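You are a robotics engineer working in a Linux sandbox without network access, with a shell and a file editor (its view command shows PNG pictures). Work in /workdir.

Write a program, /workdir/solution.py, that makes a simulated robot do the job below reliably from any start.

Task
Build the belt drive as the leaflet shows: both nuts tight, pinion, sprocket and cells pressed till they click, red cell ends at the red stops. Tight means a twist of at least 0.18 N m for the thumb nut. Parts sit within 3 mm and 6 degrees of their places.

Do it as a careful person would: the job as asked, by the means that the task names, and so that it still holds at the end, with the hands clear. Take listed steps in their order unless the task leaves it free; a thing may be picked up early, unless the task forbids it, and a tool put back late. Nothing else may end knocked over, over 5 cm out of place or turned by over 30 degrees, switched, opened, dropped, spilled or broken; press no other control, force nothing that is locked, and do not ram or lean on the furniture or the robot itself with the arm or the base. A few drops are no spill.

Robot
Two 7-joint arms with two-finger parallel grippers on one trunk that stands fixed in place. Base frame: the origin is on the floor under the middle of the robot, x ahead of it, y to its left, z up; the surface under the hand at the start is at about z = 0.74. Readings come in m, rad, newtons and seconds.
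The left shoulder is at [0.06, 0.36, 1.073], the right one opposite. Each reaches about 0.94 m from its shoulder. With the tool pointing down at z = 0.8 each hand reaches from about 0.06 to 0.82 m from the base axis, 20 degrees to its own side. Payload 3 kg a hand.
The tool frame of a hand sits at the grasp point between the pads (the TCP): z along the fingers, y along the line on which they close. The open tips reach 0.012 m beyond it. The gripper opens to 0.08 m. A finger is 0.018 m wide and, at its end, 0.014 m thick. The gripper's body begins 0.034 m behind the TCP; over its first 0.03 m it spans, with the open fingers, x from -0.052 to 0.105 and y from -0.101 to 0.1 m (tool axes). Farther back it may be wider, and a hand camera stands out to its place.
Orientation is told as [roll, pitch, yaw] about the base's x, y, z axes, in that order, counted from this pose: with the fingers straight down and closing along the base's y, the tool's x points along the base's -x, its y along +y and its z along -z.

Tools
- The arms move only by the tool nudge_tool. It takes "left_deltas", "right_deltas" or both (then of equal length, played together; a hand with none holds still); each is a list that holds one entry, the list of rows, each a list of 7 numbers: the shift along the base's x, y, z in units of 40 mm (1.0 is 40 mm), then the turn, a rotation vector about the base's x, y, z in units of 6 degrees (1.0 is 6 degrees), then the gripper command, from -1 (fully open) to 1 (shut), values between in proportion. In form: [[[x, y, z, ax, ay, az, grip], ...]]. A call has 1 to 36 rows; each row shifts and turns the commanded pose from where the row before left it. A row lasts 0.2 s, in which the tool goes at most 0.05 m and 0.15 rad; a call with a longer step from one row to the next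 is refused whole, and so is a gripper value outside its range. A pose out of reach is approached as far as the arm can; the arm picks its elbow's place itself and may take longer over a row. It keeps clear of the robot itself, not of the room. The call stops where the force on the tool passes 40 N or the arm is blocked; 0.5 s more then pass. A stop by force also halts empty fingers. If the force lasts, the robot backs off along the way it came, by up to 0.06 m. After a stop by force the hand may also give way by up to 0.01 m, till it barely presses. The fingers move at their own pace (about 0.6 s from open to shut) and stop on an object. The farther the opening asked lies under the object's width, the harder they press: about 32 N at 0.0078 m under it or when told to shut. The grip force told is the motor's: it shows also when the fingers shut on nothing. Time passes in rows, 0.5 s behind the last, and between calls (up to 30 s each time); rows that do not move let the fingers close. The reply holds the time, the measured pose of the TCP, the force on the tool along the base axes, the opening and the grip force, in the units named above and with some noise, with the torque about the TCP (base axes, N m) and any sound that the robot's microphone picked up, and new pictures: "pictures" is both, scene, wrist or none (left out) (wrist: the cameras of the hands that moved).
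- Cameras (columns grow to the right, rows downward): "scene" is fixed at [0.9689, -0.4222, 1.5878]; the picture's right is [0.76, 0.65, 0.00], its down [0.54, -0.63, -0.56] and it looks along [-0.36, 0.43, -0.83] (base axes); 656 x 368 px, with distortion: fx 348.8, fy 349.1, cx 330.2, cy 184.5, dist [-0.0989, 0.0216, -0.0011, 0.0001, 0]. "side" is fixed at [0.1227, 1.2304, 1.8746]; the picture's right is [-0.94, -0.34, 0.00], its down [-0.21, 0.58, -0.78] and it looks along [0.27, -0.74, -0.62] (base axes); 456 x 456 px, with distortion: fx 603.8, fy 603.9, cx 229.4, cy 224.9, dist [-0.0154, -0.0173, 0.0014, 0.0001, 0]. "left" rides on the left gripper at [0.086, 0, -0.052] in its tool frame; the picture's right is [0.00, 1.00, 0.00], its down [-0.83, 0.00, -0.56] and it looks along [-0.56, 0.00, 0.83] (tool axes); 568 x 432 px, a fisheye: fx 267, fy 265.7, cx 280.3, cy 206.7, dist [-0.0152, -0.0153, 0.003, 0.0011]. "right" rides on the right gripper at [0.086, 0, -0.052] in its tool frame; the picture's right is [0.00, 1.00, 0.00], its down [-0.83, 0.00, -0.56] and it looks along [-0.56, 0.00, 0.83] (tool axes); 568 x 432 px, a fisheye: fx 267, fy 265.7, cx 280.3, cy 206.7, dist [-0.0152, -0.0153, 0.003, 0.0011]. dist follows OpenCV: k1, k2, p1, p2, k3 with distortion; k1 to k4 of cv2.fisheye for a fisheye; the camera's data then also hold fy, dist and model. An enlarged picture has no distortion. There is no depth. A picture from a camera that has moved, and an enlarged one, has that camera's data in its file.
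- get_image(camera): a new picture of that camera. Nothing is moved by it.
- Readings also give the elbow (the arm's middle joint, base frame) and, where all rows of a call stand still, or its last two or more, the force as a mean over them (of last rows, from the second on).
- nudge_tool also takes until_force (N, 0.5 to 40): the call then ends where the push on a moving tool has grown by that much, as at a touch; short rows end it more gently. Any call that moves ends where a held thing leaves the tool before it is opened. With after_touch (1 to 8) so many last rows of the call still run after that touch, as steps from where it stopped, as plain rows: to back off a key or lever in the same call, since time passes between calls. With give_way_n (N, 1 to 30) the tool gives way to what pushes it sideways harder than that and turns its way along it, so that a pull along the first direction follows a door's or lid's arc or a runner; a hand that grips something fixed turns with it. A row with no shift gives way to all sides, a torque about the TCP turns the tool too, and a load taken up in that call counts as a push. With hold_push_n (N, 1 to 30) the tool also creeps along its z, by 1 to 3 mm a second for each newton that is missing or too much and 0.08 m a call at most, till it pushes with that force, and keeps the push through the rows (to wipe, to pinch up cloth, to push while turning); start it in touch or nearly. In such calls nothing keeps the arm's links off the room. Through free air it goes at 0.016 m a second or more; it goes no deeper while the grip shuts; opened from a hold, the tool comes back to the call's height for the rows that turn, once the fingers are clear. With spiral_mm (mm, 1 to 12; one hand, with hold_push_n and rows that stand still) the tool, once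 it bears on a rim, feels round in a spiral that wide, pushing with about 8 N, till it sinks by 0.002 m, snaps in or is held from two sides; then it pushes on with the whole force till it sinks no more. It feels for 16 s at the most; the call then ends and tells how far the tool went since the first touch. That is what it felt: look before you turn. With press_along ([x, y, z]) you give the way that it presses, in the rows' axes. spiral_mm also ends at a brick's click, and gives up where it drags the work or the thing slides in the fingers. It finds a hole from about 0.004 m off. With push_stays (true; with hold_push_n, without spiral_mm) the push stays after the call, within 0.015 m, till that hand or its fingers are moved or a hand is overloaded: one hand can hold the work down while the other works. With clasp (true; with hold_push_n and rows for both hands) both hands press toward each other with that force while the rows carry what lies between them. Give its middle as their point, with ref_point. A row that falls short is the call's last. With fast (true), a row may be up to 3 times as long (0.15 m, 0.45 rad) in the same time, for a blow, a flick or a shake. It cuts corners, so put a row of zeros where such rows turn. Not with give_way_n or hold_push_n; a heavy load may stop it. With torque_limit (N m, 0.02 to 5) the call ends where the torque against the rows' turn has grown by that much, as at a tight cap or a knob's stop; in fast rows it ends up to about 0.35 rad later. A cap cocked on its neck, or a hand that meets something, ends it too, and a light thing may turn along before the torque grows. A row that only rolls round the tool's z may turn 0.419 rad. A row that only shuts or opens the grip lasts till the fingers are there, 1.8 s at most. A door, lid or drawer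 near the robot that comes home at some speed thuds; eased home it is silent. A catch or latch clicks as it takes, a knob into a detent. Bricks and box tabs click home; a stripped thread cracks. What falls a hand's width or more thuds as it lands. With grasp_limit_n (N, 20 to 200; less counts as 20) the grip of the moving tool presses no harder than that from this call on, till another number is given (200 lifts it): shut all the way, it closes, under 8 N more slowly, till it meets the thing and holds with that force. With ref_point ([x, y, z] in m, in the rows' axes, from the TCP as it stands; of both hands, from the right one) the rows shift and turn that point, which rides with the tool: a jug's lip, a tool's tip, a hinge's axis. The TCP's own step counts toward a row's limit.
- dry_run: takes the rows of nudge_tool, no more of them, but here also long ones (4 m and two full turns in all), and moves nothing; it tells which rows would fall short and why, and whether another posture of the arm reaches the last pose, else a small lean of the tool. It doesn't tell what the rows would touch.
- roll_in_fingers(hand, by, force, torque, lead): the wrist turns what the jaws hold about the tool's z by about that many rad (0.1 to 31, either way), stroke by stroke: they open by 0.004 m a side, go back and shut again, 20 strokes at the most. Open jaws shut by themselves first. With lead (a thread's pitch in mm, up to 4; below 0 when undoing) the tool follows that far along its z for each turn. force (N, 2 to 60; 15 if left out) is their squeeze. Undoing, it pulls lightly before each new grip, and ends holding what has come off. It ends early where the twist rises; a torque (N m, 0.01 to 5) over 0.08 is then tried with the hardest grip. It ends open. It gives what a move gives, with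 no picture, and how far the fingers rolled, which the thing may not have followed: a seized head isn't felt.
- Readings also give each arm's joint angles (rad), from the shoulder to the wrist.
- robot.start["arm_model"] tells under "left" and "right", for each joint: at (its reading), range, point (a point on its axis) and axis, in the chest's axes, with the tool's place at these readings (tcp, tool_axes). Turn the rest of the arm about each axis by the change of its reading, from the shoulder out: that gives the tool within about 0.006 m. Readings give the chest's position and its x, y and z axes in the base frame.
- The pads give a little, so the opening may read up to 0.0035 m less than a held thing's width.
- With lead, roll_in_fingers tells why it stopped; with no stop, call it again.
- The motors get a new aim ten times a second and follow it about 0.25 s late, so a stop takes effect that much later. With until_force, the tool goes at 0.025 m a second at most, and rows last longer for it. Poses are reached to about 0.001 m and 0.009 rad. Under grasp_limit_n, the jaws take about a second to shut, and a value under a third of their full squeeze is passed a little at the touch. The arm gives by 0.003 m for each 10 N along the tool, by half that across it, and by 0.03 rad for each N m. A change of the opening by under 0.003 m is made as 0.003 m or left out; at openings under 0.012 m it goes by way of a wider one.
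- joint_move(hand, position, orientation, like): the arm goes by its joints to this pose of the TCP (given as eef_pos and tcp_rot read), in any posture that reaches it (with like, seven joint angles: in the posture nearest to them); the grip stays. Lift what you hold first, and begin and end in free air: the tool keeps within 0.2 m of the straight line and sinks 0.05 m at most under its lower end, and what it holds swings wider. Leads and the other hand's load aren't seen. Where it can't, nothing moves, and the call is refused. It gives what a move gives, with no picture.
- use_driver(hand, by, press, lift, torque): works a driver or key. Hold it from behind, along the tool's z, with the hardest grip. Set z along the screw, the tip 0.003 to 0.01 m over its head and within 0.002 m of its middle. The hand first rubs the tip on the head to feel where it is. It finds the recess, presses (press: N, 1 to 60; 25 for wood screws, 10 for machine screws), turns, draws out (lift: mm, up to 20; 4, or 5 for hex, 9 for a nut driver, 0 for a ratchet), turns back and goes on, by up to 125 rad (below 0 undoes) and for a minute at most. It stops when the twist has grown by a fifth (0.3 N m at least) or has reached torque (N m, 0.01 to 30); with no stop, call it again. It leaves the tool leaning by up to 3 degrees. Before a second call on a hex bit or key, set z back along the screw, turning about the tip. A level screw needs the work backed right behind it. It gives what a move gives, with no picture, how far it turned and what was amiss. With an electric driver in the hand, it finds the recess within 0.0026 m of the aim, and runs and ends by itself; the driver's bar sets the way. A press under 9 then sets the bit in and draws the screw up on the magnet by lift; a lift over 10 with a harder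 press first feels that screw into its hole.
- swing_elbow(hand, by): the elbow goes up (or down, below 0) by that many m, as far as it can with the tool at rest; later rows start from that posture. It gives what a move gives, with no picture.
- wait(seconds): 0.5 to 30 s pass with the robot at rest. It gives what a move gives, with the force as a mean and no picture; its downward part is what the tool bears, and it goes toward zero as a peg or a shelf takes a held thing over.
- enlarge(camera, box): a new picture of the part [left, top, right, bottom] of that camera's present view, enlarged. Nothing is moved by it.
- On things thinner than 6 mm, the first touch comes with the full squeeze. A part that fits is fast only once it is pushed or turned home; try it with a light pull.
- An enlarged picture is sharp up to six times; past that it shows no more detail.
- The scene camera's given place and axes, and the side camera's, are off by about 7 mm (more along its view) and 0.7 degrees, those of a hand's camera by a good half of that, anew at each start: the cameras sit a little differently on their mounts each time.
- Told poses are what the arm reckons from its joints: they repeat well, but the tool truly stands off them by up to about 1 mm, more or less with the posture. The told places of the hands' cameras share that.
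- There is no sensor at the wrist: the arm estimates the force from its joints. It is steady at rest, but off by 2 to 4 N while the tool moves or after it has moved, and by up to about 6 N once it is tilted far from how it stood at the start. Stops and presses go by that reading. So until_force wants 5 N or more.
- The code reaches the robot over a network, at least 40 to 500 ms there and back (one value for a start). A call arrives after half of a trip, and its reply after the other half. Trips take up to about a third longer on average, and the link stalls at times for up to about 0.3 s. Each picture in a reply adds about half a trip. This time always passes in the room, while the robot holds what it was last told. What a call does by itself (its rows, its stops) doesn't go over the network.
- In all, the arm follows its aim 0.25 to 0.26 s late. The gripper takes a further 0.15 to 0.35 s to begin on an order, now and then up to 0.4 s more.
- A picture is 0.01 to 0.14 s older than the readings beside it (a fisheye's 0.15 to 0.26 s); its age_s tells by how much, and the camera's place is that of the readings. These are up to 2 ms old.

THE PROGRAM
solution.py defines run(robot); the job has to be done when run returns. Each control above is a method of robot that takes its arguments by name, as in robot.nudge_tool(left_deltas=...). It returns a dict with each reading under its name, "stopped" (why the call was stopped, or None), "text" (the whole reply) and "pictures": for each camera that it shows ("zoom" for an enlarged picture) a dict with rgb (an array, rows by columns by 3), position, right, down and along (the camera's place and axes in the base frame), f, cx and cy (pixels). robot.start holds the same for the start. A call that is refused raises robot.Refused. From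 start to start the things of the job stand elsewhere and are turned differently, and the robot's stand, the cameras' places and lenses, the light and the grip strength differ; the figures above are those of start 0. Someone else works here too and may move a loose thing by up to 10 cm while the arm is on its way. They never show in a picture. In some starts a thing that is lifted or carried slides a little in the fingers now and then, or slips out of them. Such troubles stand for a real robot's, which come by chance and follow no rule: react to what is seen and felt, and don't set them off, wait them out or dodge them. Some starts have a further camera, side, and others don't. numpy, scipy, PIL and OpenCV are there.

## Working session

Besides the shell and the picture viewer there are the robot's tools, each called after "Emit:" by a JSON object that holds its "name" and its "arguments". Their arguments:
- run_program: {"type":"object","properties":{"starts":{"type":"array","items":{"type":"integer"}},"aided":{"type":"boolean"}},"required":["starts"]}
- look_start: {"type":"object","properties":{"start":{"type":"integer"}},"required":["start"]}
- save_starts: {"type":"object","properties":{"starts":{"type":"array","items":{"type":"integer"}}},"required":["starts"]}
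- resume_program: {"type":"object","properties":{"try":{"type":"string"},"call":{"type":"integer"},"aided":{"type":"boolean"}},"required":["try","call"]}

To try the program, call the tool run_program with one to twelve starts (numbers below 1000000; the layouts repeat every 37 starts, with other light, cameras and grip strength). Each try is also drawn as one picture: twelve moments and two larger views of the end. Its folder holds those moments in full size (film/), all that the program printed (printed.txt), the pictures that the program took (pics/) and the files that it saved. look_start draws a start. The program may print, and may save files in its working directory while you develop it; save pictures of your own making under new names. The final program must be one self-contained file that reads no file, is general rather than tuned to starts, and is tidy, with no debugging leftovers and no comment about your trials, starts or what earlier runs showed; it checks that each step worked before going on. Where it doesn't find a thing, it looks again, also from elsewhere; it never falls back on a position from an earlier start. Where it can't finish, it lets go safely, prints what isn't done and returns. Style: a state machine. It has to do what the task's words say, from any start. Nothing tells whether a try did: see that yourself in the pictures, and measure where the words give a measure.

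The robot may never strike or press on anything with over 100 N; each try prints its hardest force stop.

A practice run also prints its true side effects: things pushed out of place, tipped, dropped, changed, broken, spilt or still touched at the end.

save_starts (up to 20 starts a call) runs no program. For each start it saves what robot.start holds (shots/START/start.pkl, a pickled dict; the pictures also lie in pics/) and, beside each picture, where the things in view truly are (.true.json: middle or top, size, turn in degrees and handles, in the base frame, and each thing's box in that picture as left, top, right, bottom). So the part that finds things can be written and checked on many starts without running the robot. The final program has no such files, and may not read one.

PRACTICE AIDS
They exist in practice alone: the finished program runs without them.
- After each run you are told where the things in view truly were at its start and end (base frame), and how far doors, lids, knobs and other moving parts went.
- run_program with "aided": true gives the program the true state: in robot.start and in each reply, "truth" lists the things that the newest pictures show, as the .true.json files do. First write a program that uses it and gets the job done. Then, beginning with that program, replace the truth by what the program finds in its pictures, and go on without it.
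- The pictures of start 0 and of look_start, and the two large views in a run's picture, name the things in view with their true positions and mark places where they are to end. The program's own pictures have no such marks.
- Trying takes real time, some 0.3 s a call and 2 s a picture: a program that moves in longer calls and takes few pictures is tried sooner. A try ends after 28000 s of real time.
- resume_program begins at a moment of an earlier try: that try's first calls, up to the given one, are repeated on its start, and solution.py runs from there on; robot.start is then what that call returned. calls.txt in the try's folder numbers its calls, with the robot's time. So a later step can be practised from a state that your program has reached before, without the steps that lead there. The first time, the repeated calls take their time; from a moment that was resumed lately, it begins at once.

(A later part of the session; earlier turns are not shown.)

View /tmp/push24.png

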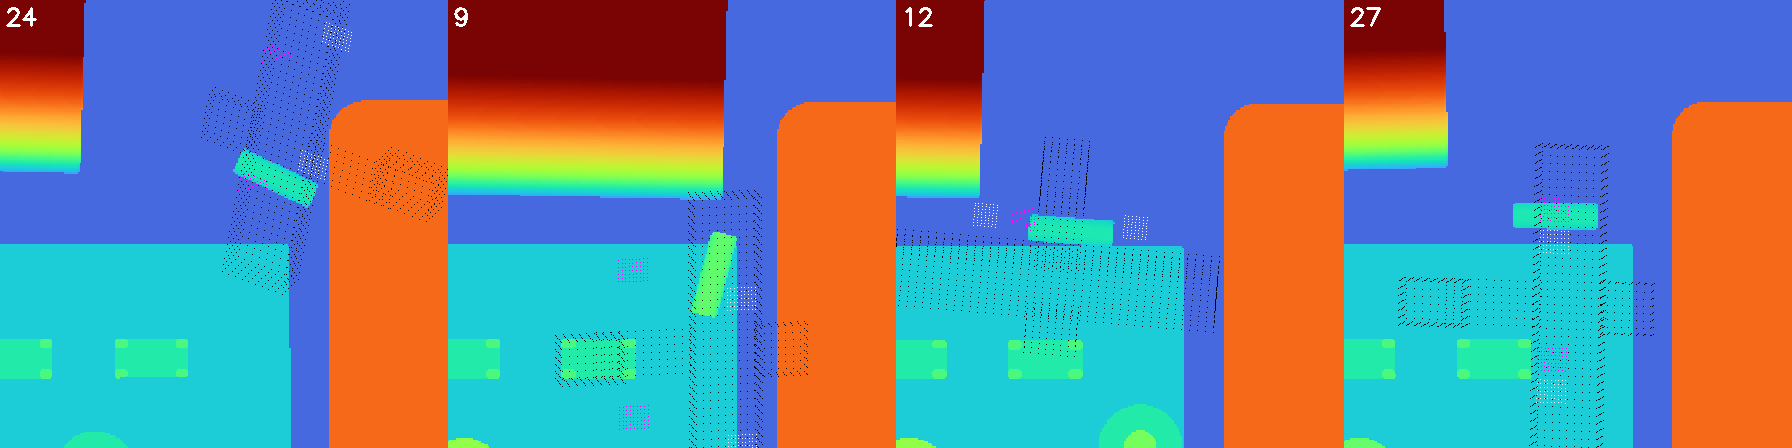

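Emit:
{"name": "run_program", "arguments": {"starts": [157,160,172,175,179,181,148,149,164,170,177,184], "aided": true}}

```text
start 157: the program ran to its end; ended at 355 s after 171 calls; force stops 0; side effects: drive cell1 is still touched; picture: runs/023_start157/film.png
truly, at the start (base frame, m): can motor middle [0.498, -0.047, 0.754], turned -92.0 degrees; white bush middle [0.793, 0.237, 0.762], turned -19.0 degrees; white gear middle [0.658, -0.339, 0.757], turned -107.0 degrees; yellow bush middle [0.715, 0.143, 0.766], turned -72.0 degrees; yellow gear middle [0.68, -0.227, 0.765], turned -90.0 degrees; blue bush middle [0.818, -0.088, 0.77], turned -86.0 degrees; blue gear middle [0.524, -0.203, 0.764], turned -83.0 degrees; gear bridge middle [0.78, -0.057, 0.761], turned -90.0 degrees; motor pinion middle [0.595, 0.168, 0.762], turned -90.0 degrees; thumb nut middle [0.754, 0.077, 0.756], turned -132.0 degrees; thumb nut middle [0.837, 0.137, 0.747], turned -78.0 degrees; chain sprocket middle [0.553, -0.327, 0.756], turned 154.0 degrees; cell middle [0.735, -0.203, 0.756], turned 65.0 degrees; cell middle [0.809, -0.383, 0.756], turned -14.0 degrees; drive plate middle [0.658, -0.057, 0.792], turned -90.0 degrees; belt drive work board middle [0.68, -0.057, 0.751], turned -90.0 degrees
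truly, at the end (base frame, m): can motor middle [0.498, -0.047, 0.754], turned -92.0 degrees; white bush middle [0.793, 0.237, 0.762], turned -19.0 degrees; white gear middle [0.658, -0.339, 0.757], turned -107.0 degrees; yellow bush middle [0.715, 0.143, 0.766], turned -72.0 degrees; yellow gear middle [0.68, -0.227, 0.765], turned -90.0 degrees; blue bush middle [0.818, -0.088, 0.77], turned -86.0 degrees; blue gear middle [0.524, -0.203, 0.764], turned -83.0 degrees; gear bridge middle [0.78, -0.057, 0.761], turned -90.0 degrees; motor pinion middle [0.595, 0.168, 0.762], turned -90.0 degrees; thumb nut middle [0.754, 0.077, 0.756], turned -132.0 degrees; thumb nut middle [0.837, 0.137, 0.747], turned -78.0 degrees; chain sprocket middle [0.553, -0.327, 0.756], turned 154.0 degrees; cell middle [0.618, -0.095, 0.771], turned -91.0 degrees; cell middle [0.675, -0.487, 0.991], turned 0.0 degrees; blue t-shirt middle [0.783, -0.537, 0.775], its own corners (two of the hem, then the upper outer ends) [[0.705, -0.544, 0.745], [0.777, -0.534, 0.745], [0.834, -0.638, 0.745], [0.729, -0.461, 0.745]], the middle of its top edge [0.868, -0.561, 0.749], 20% lying open; laundry basket middle [0.78, -0.55, 0.78], turned -90.0 degrees
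Trouble in 'set_down': there is no way to set the cell down.
Trouble in 'set_down': there is no way to set the cell down.
Trouble in 'set_down': there is no way to set the cell down.
Trouble in 'set_down': there is no way to set the cell down.
Trouble in 'set_down': there is no way to set the cell down.
Trouble in 'set_down': there is no way to set the cell down.
Trouble in 'set_down': there is no way to set the cell down.
Trouble in 'set_down': there is no way to set the cell down.
Trouble in 'set_down': there is no way to set the cell down.
Trouble in 'set_down': there is no way to set the cell down.
Trouble in 'set_down': there is no way to set the cell down.
Trouble in 'set_down': there is no way to set the cell down.
Trouble in 'set_down': there is no way to set the cell down.
Trouble in 'set_down': there is no way to set the cell down.
Trouble in 'set_down': there is no way to set the cell down.
Trouble in 'set_down': there is no way to set the cell down.
Trouble in 'set_down': there is no way to set the cell down.
Trouble in 'set_down': there is no way to set the cell down.
Trouble in 'set_down': there is no way to set the cell down.
Trouble in 'set_down': there is no way to set the cell down.
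Not done: press the second cell in.
Not done: set the motor in its well.
Not done: press the pinion on.
Not done: put the white bush on.
Not done: put the yellow bush on.
Not done: put the blue bush on.
Not done: put the white gear on.
Not done: put the yellow gear on.
Not done: put the blue gear on.
Not done: put the bridge on.
Not done: tighten the first nut.
Not done: tighten the second nut.
Not done: press the sprocket on.

start 160: the program ran to its end; ended at 1670 s after 673 calls; force stops 0; side effects: none; picture: runs/023_start160/film.png
truly, at the start (base frame, m): can motor middle [0.488, 0.272, 0.754], turned -84.0 degrees; white bush middle [0.756, 0.393, 0.762], turned -86.0 degrees; white gear middle [0.701, -0.221, 0.757], turned -144.0 degrees; yellow bush middle [0.743, 0.26, 0.766], turned 67.0 degrees; yellow gear middle [0.68, -0.077, 0.765], turned -90.0 degrees; blue bush middle [0.688, 0.285, 0.77], turned 165.0 degrees; blue gear middle [0.515, -0.048, 0.762], turned 177.0 degrees; gear bridge middle [0.78, 0.093, 0.761], turned -90.0 degrees; motor pinion middle [0.595, 0.318, 0.762], turned -90.0 degrees; thumb nut middle [0.8, 0.225, 0.756], turned 36.0 degrees; thumb nut middle [0.745, 0.305, 0.756], turned -128.0 degrees; chain sprocket middle [0.595, -0.162, 0.764], turned -90.0 degrees; cell middle [0.806, -0.111, 0.756], turned -173.0 degrees; cell middle [0.835, -0.178, 0.747], turned -95.0 degrees; drive plate middle [0.658, 0.093, 0.792], turned -90.0 degrees; belt drive work board middle [0.68, 0.093, 0.751], turned -90.0 degrees
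truly, at the end (base frame, m): can motor middle [0.684, 0.151, 0.774], turned 71.0 degrees; white bush middle [0.684, 0.119, 0.774], turned -86.0 degrees; white gear middle [0.684, 0.119, 0.795], turned -33.0 degrees; yellow bush middle [0.684, 0.087, 0.778], turned 71.0 degrees; yellow gear middle [0.684, 0.087, 0.803], turned -89.0 degrees; blue bush middle [0.684, 0.052, 0.782], turned 165.0 degrees; blue gear middle [0.684, 0.052, 0.82], turned -59.0 degrees; gear bridge middle [0.684, 0.093, 0.819], turned -90.0 degrees; motor pinion middle [0.684, 0.151, 0.791], turned -90.0 degrees; thumb nut middle [0.684, 0.181, 0.829], turned 13.0 degrees; thumb nut middle [0.684, 0.005, 0.829], turned -149.0 degrees; chain sprocket middle [0.684, 0.052, 0.835], turned -90.0 degrees; cell middle [0.618, 0.055, 0.771], turned -89.0 degrees; cell middle [0.618, 0.131, 0.771], turned -90.0 degrees; blue t-shirt middle [0.782, -0.387, 0.775], its own corners (two of the hem, then the upper outer ends) [[0.705, -0.394, 0.745], [0.777, -0.385, 0.745], [0.833, -0.488, 0.745], [0.728, -0.312, 0.745]], the middle of its top edge [0.868, -0.411, 0.749], 20% lying open; laundry basket middle [0.78, -0.4, 0.78], turned -90.0 degrees

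start 172: the program ran to its end; ended at 360 s after 149 calls; force stops 0; side effects: none; picture: runs/023_start172/film.png
truly, at the start (base frame, m): can motor middle [0.546, -0.075, 0.771], turned -86.0 degrees; white bush middle [0.736, 0.246, 0.762], turned -2.0 degrees; white gear middle [0.516, -0.272, 0.753], turned -33.0 degrees; yellow bush middle [0.703, 0.078, 0.766], turned -161.0 degrees; yellow gear middle [0.684, -0.276, 0.757], turned -118.0 degrees; blue bush middle [0.763, 0.091, 0.77], turned -118.0 degrees; blue gear middle [0.595, -0.227, 0.774], turned -90.0 degrees; gear bridge middle [0.78, -0.057, 0.761], turned -90.0 degrees; motor pinion middle [0.595, 0.168, 0.762], turned -90.0 degrees; thumb nut middle [0.843, 0.043, 0.747], turned -179.0 degrees; thumb nut middle [0.714, 0.137, 0.756], turned 90.0 degrees; chain sprocket middle [0.595, -0.312, 0.764], turned -90.0 degrees; cell middle [0.808, -0.243, 0.756], turned -149.0 degrees; cell middle [0.864, -0.388, 0.747], turned -113.0 degrees; drive plate middle [0.658, -0.057, 0.792], turned -90.0 degrees; belt drive work board middle [0.68, -0.057, 0.751], turned -90.0 degrees
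truly, at the end (base frame, m): can motor middle [0.546, -0.075, 0.771], turned -86.0 degrees; white bush middle [0.736, 0.246, 0.762], turned -2.0 degrees; white gear middle [0.516, -0.272, 0.753], turned -33.0 degrees; yellow bush middle [0.703, 0.078, 0.766], turned -161.0 degrees; yellow gear middle [0.684, -0.276, 0.757], turned -118.0 degrees; blue bush middle [0.763, 0.091, 0.77], turned -118.0 degrees; blue gear middle [0.595, -0.227, 0.774], turned -90.0 degrees; gear bridge middle [0.78, -0.057, 0.761], turned -90.0 degrees; motor pinion middle [0.595, 0.168, 0.762], turned -90.0 degrees; thumb nut middle [0.843, 0.043, 0.747], turned -179.0 degrees; thumb nut middle [0.714, 0.137, 0.756], turned 90.0 degrees; chain sprocket middle [0.595, -0.312, 0.764], turned -90.0 degrees; cell middle [0.618, -0.095, 0.771], turned -90.0 degrees; cell middle [0.859, -0.401, 0.747], turned -114.0 degrees; blue t-shirt middle [0.782, -0.537, 0.775], its own corners (two of the hem, then the upper outer ends) [[0.705, -0.544, 0.745], [0.777, -0.535, 0.745], [0.833, -0.638, 0.745], [0.728, -0.462, 0.745]], the middle of its top edge [0.867, -0.562, 0.749], 20% lying open; laundry basket middle [0.78, -0.55, 0.78], turned -90.0 degrees
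There seems to be no way to take the cell.
There seems to be no way to take the cell.
There seems to be no way to take the cell.
There seems to be no way to take the cell.
There seems to be no way to take the cell.
There seems to be no way to take the cell.
The cell is not to be found.
Not done: press the second cell in.
Not done: set the motor in its well.
Not done: press the pinion on.
Not done: put the white bush on.
Not done: put the yellow bush on.
Not done: put the blue bush on.
Not done: put the white gear on.
Not done: put the yellow gear on.
Not done: put the blue gear on.
Not done: put the bridge on.
Not done: tighten the first nut.
Not done: tighten the second nut.
Not done: press the sprocket on.

start 175: the program ran to its end; ended at 1558 s after 657 calls; force stops 0; side effects: none; picture: runs/023_start175/film.png
truly, at the start (base frame, m): can motor middle [0.452, 0.068, 0.762], turned 89.0 degrees; white bush middle [0.762, 0.393, 0.753], turned 176.0 degrees; white gear middle [0.649, -0.231, 0.757], turned -72.0 degrees; yellow bush middle [0.839, -0.048, 0.757], turned 38.0 degrees; yellow gear middle [0.68, -0.127, 0.765], turned -90.0 degrees; blue bush middle [0.66, 0.268, 0.77], turned -90.0 degrees; blue gear middle [0.526, -0.175, 0.764], turned 107.0 degrees; gear bridge middle [0.78, 0.043, 0.761], turned -90.0 degrees; motor pinion middle [0.595, 0.268, 0.762], turned -90.0 degrees; thumb nut middle [0.755, 0.199, 0.756], turned 5.0 degrees; thumb nut middle [0.71, 0.266, 0.756], turned 52.0 degrees; chain sprocket middle [0.578, -0.277, 0.756], turned -155.0 degrees; cell middle [0.787, -0.153, 0.756], turned -81.0 degrees; cell middle [0.844, -0.251, 0.747], turned -96.0 degrees; drive plate middle [0.658, 0.043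, 0.792], turned -90.0 degrees; belt drive work board middle [0.68, 0.043, 0.751], turned -90.0 degrees
truly, at the end (base frame, m): can motor middle [0.685, 0.102, 0.774], turned 88.0 degrees; white bush middle [0.685, 0.069, 0.774], turned 179.0 degrees; white gear middle [0.684, 0.069, 0.795], turned 17.0 degrees; yellow bush middle [0.684, 0.038, 0.778], turned 36.0 degrees; yellow gear middle [0.684, 0.038, 0.803], turned -93.0 degrees; blue bush middle [0.684, 0.002, 0.782], turned -89.0 degrees; blue gear middle [0.684, 0.002, 0.82], turned -76.0 degrees; gear bridge middle [0.684, 0.043, 0.819], turned -91.0 degrees; motor pinion middle [0.685, 0.102, 0.791], turned 134.0 degrees; thumb nut middle [0.685, 0.131, 0.829], turned -24.0 degrees; thumb nut middle [0.683, -0.045, 0.829], turned 26.0 degrees; chain sprocket middle [0.684, 0.002, 0.835], turned -156.0 degrees; cell middle [0.618, 0.006, 0.771], turned -90.0 degrees; cell middle [0.619, 0.082, 0.771], turned -91.0 degrees; blue t-shirt middle [0.782, -0.437, 0.775], its own corners (two of the hem, then the upper outer ends) [[0.705, -0.444, 0.745], [0.777, -0.435, 0.745], [0.833, -0.538, 0.745], [0.728, -0.362, 0.745]], the middle of its top edge [0.868, -0.461, 0.749], 20% lying open; laundry basket middle [0.78, -0.45, 0.78], turned -90.0 degrees
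Trouble in 'insert': the thumb nut does not go on.

start 179: the program ran to its end; ended at 1501 s after 680 calls; force stops 0; side effects: none; picture: runs/023_start179/film.png
truly, at the start (base frame, m): can motor middle [0.465, -0.002, 0.762], turned 152.0 degrees; white bush middle [0.738, 0.315, 0.762], turned -75.0 degrees; white gear middle [0.836, -0.241, 0.754], turned 66.0 degrees; yellow bush middle [0.841, 0.144, 0.757], turned 101.0 degrees; yellow gear middle [0.68, -0.127, 0.765], turned -90.0 degrees; blue bush middle [0.732, 0.202, 0.77], turned -146.0 degrees; blue gear middle [0.548, -0.111, 0.766], turned 101.0 degrees; gear bridge middle [0.78, 0.043, 0.761], turned -90.0 degrees; motor pinion middle [0.595, 0.268, 0.762], turned -90.0 degrees; thumb nut middle [0.809, 0.237, 0.756], turned -45.0 degrees; thumb nut middle [0.73, 0.268, 0.756], turned -90.0 degrees; chain sprocket middle [0.563, -0.23, 0.756], turned 118.0 degrees; cell middle [0.78, -0.177, 0.756], turned 166.0 degrees; cell middle [0.719, -0.282, 0.756], turned 45.0 degrees; blue t-shirt middle [0.783, -0.437, 0.775], its own corners (two of the hem, then the upper outer ends) [[0.705, -0.444, 0.745], [0.777, -0.434, 0.745], [0.834, -0.538, 0.745], [0.729, -0.361, 0.745]], the middle of its top edge [0.868, -0.461, 0.749], 20% lying open; laundry basket middle [0.78, -0.45, 0.78], turned -90.0 degrees
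truly, at the end (base frame, m): can motor middle [0.684, 0.102, 0.774], turned 64.0 degrees; white bush middle [0.684, 0.07, 0.774], turned 179.0 degrees; white gear middle [0.684, 0.07, 0.795], turned -119.0 degrees; yellow bush middle [0.684, 0.038, 0.778], turned 100.0 degrees; yellow gear middle [0.684, 0.038, 0.803], turned -90.0 degrees; blue bush middle [0.684, 0.002, 0.782], turned -146.0 degrees; blue gear middle [0.684, 0.002, 0.82], turned 169.0 degrees; gear bridge middle [0.683, 0.044, 0.819], turned -90.0 degrees; motor pinion middle [0.684, 0.102, 0.791], turned 149.0 degrees; thumb nut middle [0.684, -0.044, 0.829], turned -67.0 degrees; thumb nut middle [0.684, 0.132, 0.829], turned -112.0 degrees; chain sprocket middle [0.684, 0.002, 0.835], turned 112.0 degrees; cell middle [0.618, 0.006, 0.771], turned -90.0 degrees; cell middle [0.618, 0.082, 0.771], turned -91.0 degrees; blue t-shirt middle [0.783, -0.437, 0.775], its own corners (two of the hem, then the upper outer ends) [[0.705, -0.444, 0.745], [0.777, -0.434, 0.745], [0.834, -0.538, 0.745], [0.729, -0.361, 0.745]], the middle of its top edge [0.868, -0.461, 0.749], 20% lying open; laundry basket middle [0.78, -0.45, 0.78], turned -90.0 degrees
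Trouble in 'aim': the left arm was stopped: stopped in row 9 (left hand): the held thing l
The white bush is no longer where it was.

start 181: the program ran to its end; ended at 1841 s after 699 calls; force stops 0; side effects: none; picture: runs/023_start181/film.png
truly, at the start (base frame, m): can motor middle [0.489, -0.058, 0.762], turned 77.0 degrees; white bush middle [0.609, 0.301, 0.762], turned -86.0 degrees; white gear middle [0.845, -0.25, 0.753], turned 148.0 degrees; yellow bush middle [0.769, 0.217, 0.766], turned 90.0 degrees; yellow gear middle [0.68, -0.127, 0.765], turned -90.0 degrees; blue bush middle [0.84, 0.231, 0.761], turned -107.0 degrees; blue gear middle [0.67, -0.273, 0.766], turned 45.0 degrees; gear bridge middle [0.78, 0.043, 0.761], turned -90.0 degrees; motor pinion middle [0.595, 0.268, 0.762], turned -90.0 degrees; thumb nut middle [0.73, 0.208, 0.756], turned -90.0 degrees; thumb nut middle [0.772, 0.268, 0.756], turned 97.0 degrees; chain sprocket middle [0.524, -0.247, 0.753], turned 60.0 degrees; cell middle [0.783, -0.108, 0.756], turned 116.0 degrees; cell middle [0.765, -0.266, 0.756], turned -32.0 degrees; drive plate middle [0.658, 0.043, 0.792], turned -90.0 degrees; belt drive work board middle [0.68, 0.043, 0.751], turned -90.0 degrees
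truly, at the end (base frame, m): can motor middle [0.684, 0.1, 0.774], turned 147.0 degrees; white gear middle [0.684, 0.069, 0.795], turned -27.0 degrees; yellow bush middle [0.684, 0.037, 0.778], turned 89.0 degrees; yellow gear middle [0.684, 0.037, 0.803], turned -91.0 degrees; blue bush middle [0.684, 0.001, 0.782], turned -108.0 degrees; blue gear middle [0.684, 0.001, 0.82], turned 172.0 degrees; gear bridge middle [0.684, 0.043, 0.819], turned -90.0 degrees; motor pinion middle [0.684, 0.1, 0.791], turned 130.0 degrees; thumb nut middle [0.685, 0.131, 0.829], turned -113.0 degrees; thumb nut middle [0.683, -0.045, 0.829], turned 72.0 degrees; chain sprocket middle [0.684, 0.001, 0.835], turned 133.0 degrees; cell middle [0.618, 0.082, 0.771], turned -91.0 degrees; cell middle [0.618, 0.006, 0.771], turned -91.0 degrees; blue t-shirt middle [0.783, -0.437, 0.775], its own corners (two of the hem, then the upper outer ends) [[0.705, -0.444, 0.745], [0.777, -0.434, 0.745], [0.834, -0.538, 0.745], [0.729, -0.361, 0.745]], the middle of its top edge [0.868, -0.461, 0.749], 20% lying open; laundry basket middle [0.78, -0.45, 0.78], turned -90.0 degrees
The nut is not yet tight.

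start 148: the program ran to its end; ended at 13 s after 14 calls; force stops 0; side effects: none; picture: runs/023_start148/film.png
truly, at the start (base frame, m): can motor middle [0.558, 0.167, 0.771], turned 162.0 degrees; white bush middle [0.649, 0.286, 0.762], turned 85.0 degrees; white gear middle [0.701, -0.258, 0.757], turned -87.0 degrees; yellow bush middle [0.736, 0.08, 0.766], turned -179.0 degrees; yellow gear middle [0.799, -0.095, 0.757], turned -116.0 degrees; blue bush middle [0.773, 0.218, 0.77], turned -54.0 degrees; blue gear middle [0.518, -0.183, 0.763], turned -2.0 degrees; gear bridge middle [0.78, 0.043, 0.761], turned -90.0 degrees; motor pinion middle [0.595, 0.268, 0.762], turned -90.0 degrees; thumb nut middle [0.696, 0.224, 0.756], turned -13.0 degrees; thumb nut middle [0.769, 0.262, 0.756], turned 117.0 degrees; chain sprocket middle [0.564, -0.275, 0.756], turned -89.0 degrees; cell middle [0.877, -0.18, 0.747], turned 83.0 degrees; cell middle [0.82, -0.283, 0.756], turned 29.0 degrees; drive plate middle [0.658, 0.043, 0.792], turned -90.0 degrees; belt drive work board middle [0.68, 0.043, 0.751], turned -90.0 degrees
truly, at the end (base frame, m): can motor middle [0.558, 0.167, 0.771], turned 162.0 degrees; white bush middle [0.649, 0.286, 0.762], turned 85.0 degrees; white gear middle [0.701, -0.258, 0.757], turned -87.0 degrees; yellow bush middle [0.736, 0.08, 0.766], turned -179.0 degrees; yellow gear middle [0.799, -0.095, 0.757], turned -116.0 degrees; blue bush middle [0.773, 0.218, 0.77], turned -54.0 degrees; blue gear middle [0.518, -0.183, 0.763], turned -2.0 degrees; gear bridge middle [0.78, 0.043, 0.761], turned -90.0 degrees; motor pinion middle [0.595, 0.268, 0.762], turned -90.0 degrees; thumb nut middle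 [0.696, 0.224, 0.756], turned -13.0 degrees; thumb nut middle [0.769, 0.262, 0.756], turned 117.0 degrees; chain sprocket middle [0.564, -0.275, 0.756], turned -89.0 degrees; cell middle [0.877, -0.18, 0.747], turned 83.0 degrees; cell middle [0.82, -0.283, 0.756], turned 29.0 degrees; drive plate middle [0.658, 0.043, 0.792], turned -90.0 degrees; belt drive work board middle [0.68, 0.043, 0.751], turned -90.0 degrees
The work board is not to be seen.
Not done: press the first cell in.
Not done: press the second cell in.
Not done: set the motor in its well.
Not done: press the pinion on.
Not done: put the white bush on.
Not done: put the yellow bush on.
Not done: put the blue bush on.
Not done: put the white gear on.
Not done: put the yellow gear on.
Not done: put the blue gear on.
Not done: put the bridge on.
Not done: tighten the first nut.
Not done: tighten the second nut.
Not done: press the sprocket on.

start 149: the program ran to its end; ended at 1666 s after 682 calls; force stops 0; side effects: none; picture: runs/023_start149/film.png
truly, at the start (base frame, m): can motor middle [0.446, 0.143, 0.762], turned 44.0 degrees; white bush middle [0.69, 0.374, 0.762], turned -77.0 degrees; white gear middle [0.697, -0.25, 0.757], turned 52.0 degrees; yellow bush middle [0.842, 0.122, 0.757], turned -149.0 degrees; yellow gear middle [0.651, -0.11, 0.757], turned 47.0 degrees; blue bush middle [0.806, 0.27, 0.77], turned 100.0 degrees; blue gear middle [0.559, -0.123, 0.77], turned -117.0 degrees; gear bridge middle [0.78, 0.043, 0.761], turned -90.0 degrees; motor pinion middle [0.595, 0.268, 0.762], turned -90.0 degrees; thumb nut middle [0.838, 0.212, 0.747], turned 156.0 degrees; thumb nut middle [0.708, 0.264, 0.756], turned -76.0 degrees; chain sprocket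 middle [0.579, -0.265, 0.756], turned 81.0 degrees; cell middle [0.862, -0.145, 0.747], turned -83.0 degrees; cell middle [0.791, -0.294, 0.756], turned 154.0 degrees; drive plate middle [0.658, 0.043, 0.792], turned -90.0 degrees; belt drive work board middle [0.68, 0.043, 0.751], turned -90.0 degrees
truly, at the end (base frame, m): can motor middle [0.685, 0.101, 0.774], turned 103.0 degrees; white bush middle [0.684, 0.069, 0.774], turned -78.0 degrees; white gear middle [0.685, 0.069, 0.795], turned 49.0 degrees; yellow bush middle [0.684, 0.038, 0.778], turned -157.0 degrees; yellow gear middle [0.684, 0.037, 0.803], turned 88.0 degrees; blue bush middle [0.684, 0.001, 0.782], turned 98.0 degrees; blue gear middle [0.684, 0.001, 0.82], turned -64.0 degrees; gear bridge middle [0.685, 0.043, 0.819], turned -90.0 degrees; motor pinion middle [0.685, 0.101, 0.791], turned -128.0 degrees; thumb nut middle [0.684, -0.045, 0.829], turned 134.0 degrees; thumb nut middle [0.685, 0.131, 0.829], turned -98.0 degrees; chain sprocket middle [0.684, 0.001, 0.835], turned 70.0 degrees; cell middle [0.618, 0.082, 0.771], turned -91.0 degrees; cell middle [0.618, 0.006, 0.771], turned -91.0 degrees; blue t-shirt middle [0.783, -0.437, 0.775], its own corners (two of the hem, then the upper outer ends) [[0.705, -0.444, 0.745], [0.777, -0.434, 0.745], [0.834, -0.538, 0.745], [0.729, -0.361, 0.745]], the middle of its top edge [0.868, -0.461, 0.749], 20% lying open; laundry basket middle [0.78, -0.45, 0.78], turned -90.0 degrees
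The cell is no longer where it was.

start 164: the program ran to its end; ended at 1234 s after 752 calls; force stops 1, the hardest at 40 N; side effects: none; picture: runs/023_start164/film.png
truly, at the start (base frame, m): can motor middle [0.562, 0.014, 0.771], turned 155.0 degrees; white bush middle [0.732, 0.312, 0.762], turned -19.0 degrees; white gear middle [0.538, -0.161, 0.757], turned 158.0 degrees; yellow bush middle [0.843, 0.012, 0.746], turned -100.0 degrees; yellow gear middle [0.653, -0.113, 0.761], turned 149.0 degrees; blue bush middle [0.817, 0.198, 0.77], turned -177.0 degrees; blue gear middle [0.662, -0.282, 0.766], turned 177.0 degrees; gear bridge middle [0.78, 0.043, 0.761], turned -90.0 degrees; motor pinion middle [0.595, 0.268, 0.762], turned -90.0 degrees; thumb nut middle [0.796, 0.235, 0.756], turned -100.0 degrees; thumb nut middle [0.702, 0.256, 0.756], turned 20.0 degrees; chain sprocket middle [0.556, -0.247, 0.756], turned -151.0 degrees; cell middle [0.83, -0.119, 0.754], turned 22.0 degrees; cell middle [0.793, -0.279, 0.756], turned -92.0 degrees; drive plate middle [0.658, 0.043, 0.792], turned -90.0 degrees; belt drive work board middle [0.68, 0.043, 0.751], turned -90.0 degrees
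truly, at the end (base frame, m): can motor middle [0.622, 0.152, 0.782], turned 108.0 degrees; white bush middle [0.626, 0.12, 0.781], turned -11.0 degrees; white gear middle [0.626, 0.119, 0.802], turned -75.0 degrees; yellow bush middle [0.629, 0.088, 0.783], turned 153.0 degrees; yellow gear middle [0.63, 0.087, 0.808], turned -116.0 degrees; blue bush middle [0.633, 0.052, 0.785], turned -167.0 degrees; blue gear middle [0.634, 0.05, 0.823], turned -87.0 degrees; gear bridge middle [0.629, 0.092, 0.825], turned -84.0 degrees; motor pinion middle [0.622, 0.151, 0.799], turned -103.0 degrees; thumb nut middle [0.619, 0.179, 0.845], turned -107.0 degrees; thumb nut middle [0.683, 0.132, 0.756], turned -66.0 degrees; chain sprocket middle [0.533, -0.257, 0.756], turned -146.0 degrees; cell middle [0.559, 0.125, 0.778], turned -83.0 degrees; cell middle [0.567, 0.05, 0.774], turned -84.0 degrees; blue t-shirt middle [0.781, -0.451, 0.775], its own corners (two of the hem, then the upper outer ends) [[0.703, -0.458, 0.745], [0.775, -0.449, 0.745], [0.832, -0.552, 0.745], [0.726, -0.376, 0.745]], the middle of its top edge [0.866, -0.475, 0.749], 20% lying open; laundry basket middle [0.778, -0.464, 0.78], turned -90.0 degrees
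Trouble in 'insert': the thumb nut does not go on.
Trouble in 'insert': the thumb nut does not go on.
Trouble in 'set_down': the left arm was stopped: stopped in row 7 (left hand): the held th
The thumb nut is no longer where it was.
The thumb nut is not on its seat.
The thumb nut is not to be found.
Not done: tighten the first nut.
Not done: tighten the second nut.
Not done: press the sprocket on.

start 170: the program ran to its end; ended at 1686 s after 669 calls; force stops 0; side effects: none; picture: runs/023_start170/film.png
truly, at the start (base frame, m): can motor middle [0.623, 0.192, 0.771], turned 28.0 degrees; white bush middle [0.793, 0.287, 0.762], turned -18.0 degrees; white gear middle [0.631, -0.269, 0.757], turned -86.0 degrees; yellow bush middle [0.739, 0.198, 0.766], turned 79.0 degrees; yellow gear middle [0.68, -0.127, 0.765], turned -90.0 degrees; blue bush middle [0.742, 0.055, 0.77], turned -10.0 degrees; blue gear middle [0.546, -0.166, 0.766], turned -90.0 degrees; gear bridge middle [0.78, 0.043, 0.761], turned -90.0 degrees; motor pinion middle [0.595, 0.268, 0.762], turned -90.0 degrees; thumb nut middle [0.809, 0.182, 0.756], turned 165.0 degrees; thumb nut middle [0.842, 0.234, 0.747], turned 164.0 degrees; chain sprocket middle [0.554, -0.288, 0.756], turned -90.0 degrees; cell middle [0.797, -0.132, 0.756], turned -2.0 degrees; cell middle [0.794, -0.272, 0.756], turned -66.0 degrees; blue t-shirt middle [0.783, -0.437, 0.775], its own corners (two of the hem, then the upper outer ends) [[0.705, -0.444, 0.745], [0.777, -0.434, 0.745], [0.834, -0.538, 0.745], [0.729, -0.361, 0.745]], the middle of its top edge [0.868, -0.461, 0.749], 20% lying open; laundry basket middle [0.78, -0.45, 0.78], turned -90.0 degrees
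truly, at the end (base frame, m): can motor middle [0.684, 0.102, 0.774], turned 109.0 degrees; white bush middle [0.684, 0.07, 0.774], turned -18.0 degrees; white gear middle [0.684, 0.07, 0.795], turned -28.0 degrees; yellow bush middle [0.683, 0.038, 0.778], turned 78.0 degrees; yellow gear middle [0.683, 0.038, 0.803], turned -90.0 degrees; blue bush middle [0.683, 0.002, 0.782], turned -7.0 degrees; blue gear middle [0.683, 0.002, 0.82], turned -102.0 degrees; gear bridge middle [0.683, 0.044, 0.819], turned -90.0 degrees; motor pinion middle [0.684, 0.102, 0.791], turned -113.0 degrees; thumb nut middle [0.684, 0.132, 0.829], turned 142.0 degrees; thumb nut middle [0.683, -0.044, 0.829], turned 144.0 degrees; chain sprocket middle [0.683, 0.002, 0.835], turned -67.0 degrees; cell middle [0.617, 0.006, 0.771], turned -90.0 degrees; cell middle [0.618, 0.082, 0.771], turned -91.0 degrees; blue t-shirt middle [0.783, -0.437, 0.775], its own corners (two of the hem, then the upper outer ends) [[0.705, -0.444, 0.745], [0.777, -0.434, 0.745], [0.834, -0.538, 0.745], [0.729, -0.361, 0.745]], the middle of its top edge [0.868, -0.461, 0.749], 20% lying open; laundry basket middle [0.78, -0.45, 0.78], turned -90.0 degrees
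The motor is no longer where it was.
Trouble in 'aim': the right arm was stopped: stopped in row 12 (right hand): the held thin

start 177: the program ran to its end; ended at 593 s after 369 calls; force stops 0; side effects: none; picture: runs/023_start177/film.png
truly, at the start (base frame, m): can motor middle [0.542, 0.172, 0.754], turned 91.0 degrees; white bush middle [0.772, 0.452, 0.753], turned 21.0 degrees; white gear middle [0.694, -0.149, 0.757], turned 162.0 degrees; yellow bush middle [0.742, 0.241, 0.766], turned -70.0 degrees; yellow gear middle [0.706, -0.065, 0.762], turned -129.0 degrees; blue bush middle [0.777, 0.223, 0.77], turned -131.0 degrees; blue gear middle [0.565, -0.05, 0.762], turned 87.0 degrees; gear bridge middle [0.83, 0.093, 0.761], turned -90.0 degrees; motor pinion middle [0.645, 0.318, 0.762], turned -90.0 degrees; thumb nut middle [0.768, 0.284, 0.756], turned 94.0 degrees; thumb nut middle [0.848, 0.313, 0.756], turned -113.0 degrees; chain sprocket middle [0.577, -0.202, 0.754], turned -142.0 degrees; cell middle [0.86, -0.11, 0.756], turned 15.0 degrees; cell middle [0.795, -0.242, 0.756], turned 173.0 degrees; drive plate middle [0.708, 0.093, 0.792], turned -90.0 degrees; belt drive work board middle [0.73, 0.093, 0.751], turned -90.0 degrees
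truly, at the end (base frame, m): can motor middle [0.625, 0.277, 0.771], turned 146.0 degrees; white bush middle [0.772, 0.452, 0.753], turned 21.0 degrees; white gear middle [0.694, -0.149, 0.757], turned 162.0 degrees; yellow bush middle [0.742, 0.241, 0.766], turned -70.0 degrees; yellow gear middle [0.706, -0.065, 0.762], turned -129.0 degrees; blue bush middle [0.777, 0.223, 0.77], turned -131.0 degrees; blue gear middle [0.565, -0.05, 0.762], turned 87.0 degrees; gear bridge middle [0.83, 0.093, 0.761], turned -90.0 degrees; motor pinion middle [0.645, 0.318, 0.762], turned -90.0 degrees; thumb nut middle [0.768, 0.284, 0.756], turned 94.0 degrees; thumb nut middle [0.848, 0.313, 0.756], turned -113.0 degrees; chain sprocket middle [0.577, -0.202, 0.754], turned -142.0 degrees; cell middle [0.668, 0.055, 0.771], turned -90.0 degrees; cell middle [0.668, 0.131, 0.771], turned -90.0 degrees; blue t-shirt middle [0.833, -0.387, 0.775], its own corners (two of the hem, then the upper outer ends) [[0.755, -0.394, 0.745], [0.827, -0.384, 0.745], [0.883, -0.488, 0.745], [0.779, -0.311, 0.745]], the middle of its top edge [0.918, -0.411, 0.749], 20% lying open; laundry basket middle [0.83, -0.4, 0.78], turned -90.0 degrees
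Trouble in 'set_down': the right arm was stopped: stopped in row 21 (right hand): the held
Trouble in 'inspect': the left arm did not reach its goal.
Trouble in 'recover': the left arm did not reach its goal.
Trouble in 'recover': the left arm did not reach its goal.
Trouble in 'recover': the left arm did not reach its goal.
Trouble in 'recover': the left arm did not reach its goal.
Trouble in 'recover': the left arm did not reach its goal.
Trouble in 'recover': the left arm did not reach its goal.
Trouble in 'recover': the left arm did not reach its goal.
Trouble in 'recover': the left arm did not reach its goal.
Trouble in 'recover': the left arm did not reach its goal.
Trouble in 'recover': the left arm did not reach its goal.
Trouble in 'recover': the left arm did not reach its goal.
Trouble in 'recover': the left arm did not reach its goal.
Trouble in 'recover': the left arm did not reach its goal.
Trouble in 'recover': the left arm did not reach its goal.
Trouble in 'recover': the left arm did not reach its goal.
Trouble in 'recover': the left arm did not reach its goal.
Trouble in 'recover': the left arm did not reach its goal.
Trouble in 'recover': the left arm did not reach its goal.
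Trouble in 'recover': the left arm did not reach its goal.
Not done: set the motor in its well.
Not done: press the pinion on.
Not done: put the white bush on.
Not done: put the yellow bush on.
Not done: put the blue bush on.
Not done: put the white gear on.
Not done: put the yellow gear on.
Not done: put the blue gear on.
Not done: put the bridge on.
Not done: tighten the first nut.
Not done: tighten the second nut.
Not done: press the sprocket on.

start 184: the program ran to its end; ended at 918 s after 420 calls; force stops 0; side effects: none; picture: runs/023_start184/film.png
truly, at the start (base frame, m): can motor middle [0.498, 0.256, 0.754], turned 90.0 degrees; white bush middle [0.619, 0.305, 0.762], turned 136.0 degrees; white gear middle [0.679, -0.27, 0.757], turned -31.0 degrees; yellow bush middle [0.821, 0.186, 0.766], turned -4.0 degrees; yellow gear middle [0.632, -0.128, 0.757], turned 166.0 degrees; blue bush middle [0.76, 0.267, 0.77], turned 154.0 degrees; blue gear middle [0.556, -0.115, 0.766], turned 85.0 degrees; gear bridge middle [0.78, 0.043, 0.761], turned -90.0 degrees; motor pinion middle [0.595, 0.268, 0.762], turned -90.0 degrees; thumb nut middle [0.772, 0.176, 0.756], turned 117.0 degrees; thumb nut middle [0.698, 0.272, 0.756], turned 145.0 degrees; chain sprocket middle [0.556, -0.246, 0.756], turned -25.0 degrees; cell middle [0.782, -0.142, 0.756], turned -78.0 degrees; cell middle [0.774, -0.251, 0.756], turned -95.0 degrees; drive plate middle [0.658, 0.043, 0.792], turned -90.0 degrees; belt drive work board middle [0.68, 0.043, 0.751], turned -90.0 degrees
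truly, at the end (base frame, m): can motor middle [0.684, 0.101, 0.774], turned 151.0 degrees; white bush middle [0.684, 0.069, 0.774], turned 135.0 degrees; white gear middle [0.679, -0.27, 0.757], turned -31.0 degrees; yellow bush middle [0.821, 0.186, 0.766], turned -4.0 degrees; yellow gear middle [0.632, -0.128, 0.757], turned 166.0 degrees; blue bush middle [0.76, 0.267, 0.77], turned 154.0 degrees; blue gear middle [0.556, -0.115, 0.766], turned 85.0 degrees; gear bridge middle [0.78, 0.043, 0.761], turned -90.0 degrees; motor pinion middle [0.684, 0.101, 0.791], turned -37.0 degrees; thumb nut middle [0.772, 0.176, 0.756], turned 117.0 degrees; thumb nut middle [0.698, 0.272, 0.756], turned 145.0 degrees; chain sprocket middle [0.556, -0.246, 0.756], turned -25.0 degrees; cell middle [0.618, 0.081, 0.771], turned -89.0 degrees; cell middle [0.618, 0.005, 0.771], turned -91.0 degrees; blue t-shirt middle [0.783, -0.437, 0.775], its own corners (two of the hem, then the upper outer ends) [[0.705, -0.444, 0.745], [0.777, -0.434, 0.745], [0.834, -0.538, 0.745], [0.729, -0.361, 0.745]], the middle of its top edge [0.868, -0.461, 0.749], 20% lying open; laundry basket middle [0.78, -0.45, 0.78], turned -90.0 degrees
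The white bush is not on its seat.
The white bush is not to be found.
Not done: put the white bush on.
Not done: put the yellow bush on.
Not done: put the blue bush on.
Not done: put the white gear on.
Not done: put the yellow gear on.
Not done: put the blue gear on.
Not done: put the bridge on.
Not done: tighten the first nut.
Not done: tighten the second nut.
Not done: press the sprocket on.
```

```bash
cd /workdir/runs; for s in 160 175 149 170; do echo == $s; grep -h "TW" 023_start$s/spy.txt | cut -c1-200; done; echo; grep -n "" 023_start157/spy.txt | sed -n 14,48p | cut -c1-170; echo ====172;  grep -n "" 023_start172/spy.txt | sed -n 18,50p | cut -c1-170
```

```text
== 160
  TW -1.0 0.8 [15.0] fingers rolled: -0.995
  TW 2 0.05 [15.0] fingers rolled: 0.0 | stopped: the twist at the wrist rose to the torque asked for
  TW 2 0.12 [15.0] fingers rolled: 0.017 | stopped: the twist at the wrist rose to the torque asked for
  TW 2 0.18 [14.0] fingers rolled: 0.628 | stopped: the twist at the wrist rose to the torque asked for
  TW 2 0.27 [14.0] fingers rolled: 2.007
  TW 2 0.27 [14.0] fingers rolled: 2.007
  TW 2 0.4 [13.0] fingers rolled: 2.007
  TW 2 0.6 [13.0] fingers rolled: 2.007
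  TW 2 1.0 [13.0] fingers rolled: 2.007
  TW0 [[15.0]]
== 175
  TW -1.0 0.8 [-22.0] fingers rolled: -0.995
  TW 2 0.05 [-22.0] fingers rolled: 0.035 | stopped: the twist at the wrist rose to the torque asked for
  TW 2 0.12 [-22.0] fingers rolled: 0.0 | stopped: the twist at the wrist rose to the torque asked for
  TW 2 0.18 [-22.0] fingers rolled: 0.035 | stopped: the twist at the wrist rose to the torque asked for
  TW 2 0.27 [-23.0] fingers rolled: 2.007
  TW 2 0.27 [-23.0] fingers rolled: 2.007
  TW 2 0.4 [-24.0] fingers rolled: 2.007
  TW 2 0.6 [-24.0] fingers rolled: 2.007
  TW 2 1.0 [-24.0] fingers rolled: 2.007
  TW0 [[-23.0]]
== 149
  TW -1.0 0.8 [-79.0] fingers rolled: -0.995
  TW 2 0.05 [-79.0] fingers rolled: 0.0 | stopped: the twist at the wrist rose to the torque asked for
  TW 2 0.12 [-80.0] fingers rolled: 0.035 | stopped: the twist at the wrist rose to the torque asked for
  TW 2 0.18 [-89.0] fingers rolled: 0.035 | stopped: the twist at the wrist rose to the torque asked for
  TW 2 0.27 [-96.0] fingers rolled: 2.007
  TW 2 0.27 [-97.0] fingers rolled: 2.007
  TW 2 0.4 [-97.0] fingers rolled: 2.007
  TW 2 0.6 [-98.0] fingers rolled: 2.007
  TW 2 1.0 [-98.0] fingers rolled: 2.007
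  TW0 [[-98.0]]
== 170
  TW -1.0 0.8 [144.0] fingers rolled: -0.995
  TW 2 0.05 [144.0] fingers rolled: 0.0 | stopped: the twist at the wrist rose to the torque asked for
  TW 2 0.12 [144.0] fingers rolled: 0.279 | stopped: the twist at the wrist rose to the torque asked for
  TW 2 0.18 [144.0] fingers rolled: 0.017 | stopped: the twist at the wrist rose to the torque asked for
  TW 2 0.27 [144.0] fingers rolled: 2.007
  TW 2 0.27 [143.0] fingers rolled: 2.007
  TW 2 0.4 [143.0] fingers rolled: 2.007
  TW 2 0.6 [143.0] fingers rolled: 2.007
  TW 2 1.0 [142.0] fingers rolled: 2.007
  TW0 [[143.0]]

14:      touch, off by (-0.4,-0.2,3.3)
15:[68] choose_part t130
16:      plan right cost 2.6 lean 90 skew 0 tilt 0 st 393
17:[68] inspect t130
18:      seen cell 0.74 at (-181.6,-99.8,-13.7) tilt 90.0 moved (-1.2,0.4,0.4)
19:      plan right cost 1.6 lean 90 skew 0 tilt 0 st 392
20:[72] pick_up t139
21:[81] aim t152
22:      in hand 0.76 (-0.2,0.6,-0.3) rot(-0.0,0.4,0.2)
23:      seat (-1.1,-0.6,-0.4) rot(-0.0,-0.0,-0.1)
24:[87] insert t157
25:[95] release t167
26:[98] press t172
27:      push 20 {} z 789.8 clicks 1 
28:[106] verify t186
29:      seated? 0.71 (0.2,0.5,0.5) rot(0.0,0.0,-0.9)
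30:Done: press the first cell in.
31:[111] choose_part t196
32:      PUSH (17.6,67.8,0.0)plan right cost 25.3 lean 0 skew 0 tilt 16 st 650
33:[111] inspect t196
34:      seen cell 0.86 at (152.1,-327.1,-5.2) tilt 90.0 moved (2.1,-0.4,-0.4)
35:      PUSH (18.2,67.6,0.0)plan right cost 24.9 lean 0 skew 0 tilt 16 st 653
36:[115] push_out t234
37:[123] search_for_part t274
38:      missing []
39:[129] choose_part t282
40:      plan right cost 24.4 lean -110 skew 48 tilt 8 st 690
41:[129] inspect t282
42:      seen cell 0.87 at (180.8,-266.5,-9.7) tilt 102.5 moved (1.3,-0.1,-2.4)
43:      plan right cost 23.2 lean -110 skew 48 tilt 10 st 681
44:[133] pick_up t296
45:[142] aim t310
46:      in hand 0.93 (8.7,0.6,4.6) rot(0.1,20.8,0.2)
47:[150] set_down t324
48:Trouble in 'set_down': there is no way to set the cell down.
====172
18:      push 20 {} z 790.8 clicks 1 
19:[91] verify t149
20:      seated? 0.80 (-0.6,-0.4,0.6) rot(-0.0,0.0,-0.2)
21:Done: press the first cell in.
22:[96] choose_part t158
23:      PUSH (-14.7,37.2,0.0)plan right cost 32.4 lean 0 skew 0 tilt 36 st 705
24:[96] inspect t158
25:      seen cell 0.65 at (206.6,-331.3,-12.6) tilt 90.0 moved (-2.5,0.3,1.0)
26:      PUSH (-7.7,-18.5,0.0)plan right cost 34.9 lean 0 skew 0 tilt 12 st 704
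27:[100] choose_part t193
28:      PUSH (-7.7,-18.5,0.0)plan right cost 34.9 lean 0 skew 0 tilt 12 st 704
29:[100] inspect t193
30:      seen cell 0.69 at (206.5,-331.1,-13.0) tilt 90.0 moved (-0.1,0.2,1.1)
31:      PUSH (-7.7,-18.5,0.0)plan right cost 34.5 lean 0 skew 0 tilt 12 st 704
32:[104] push_out t228
33:[112] search_for_part t263
34:      missing []
35:[118] choose_part t271
36:      no plan
37:There seems to be no way to take the cell.
38:[118] search_for_part t271
39:      missing []
40:[124] choose_part t286
41:      no plan
42:There seems to be no way to take the cell.
43:[124] search_for_part t286
44:      missing []
45:[130] choose_part t301
46:      no plan
47:There seems to be no way to take the cell.
48:[130] search_for_part t301
49:      missing []
50:[136] choose_part t315
```

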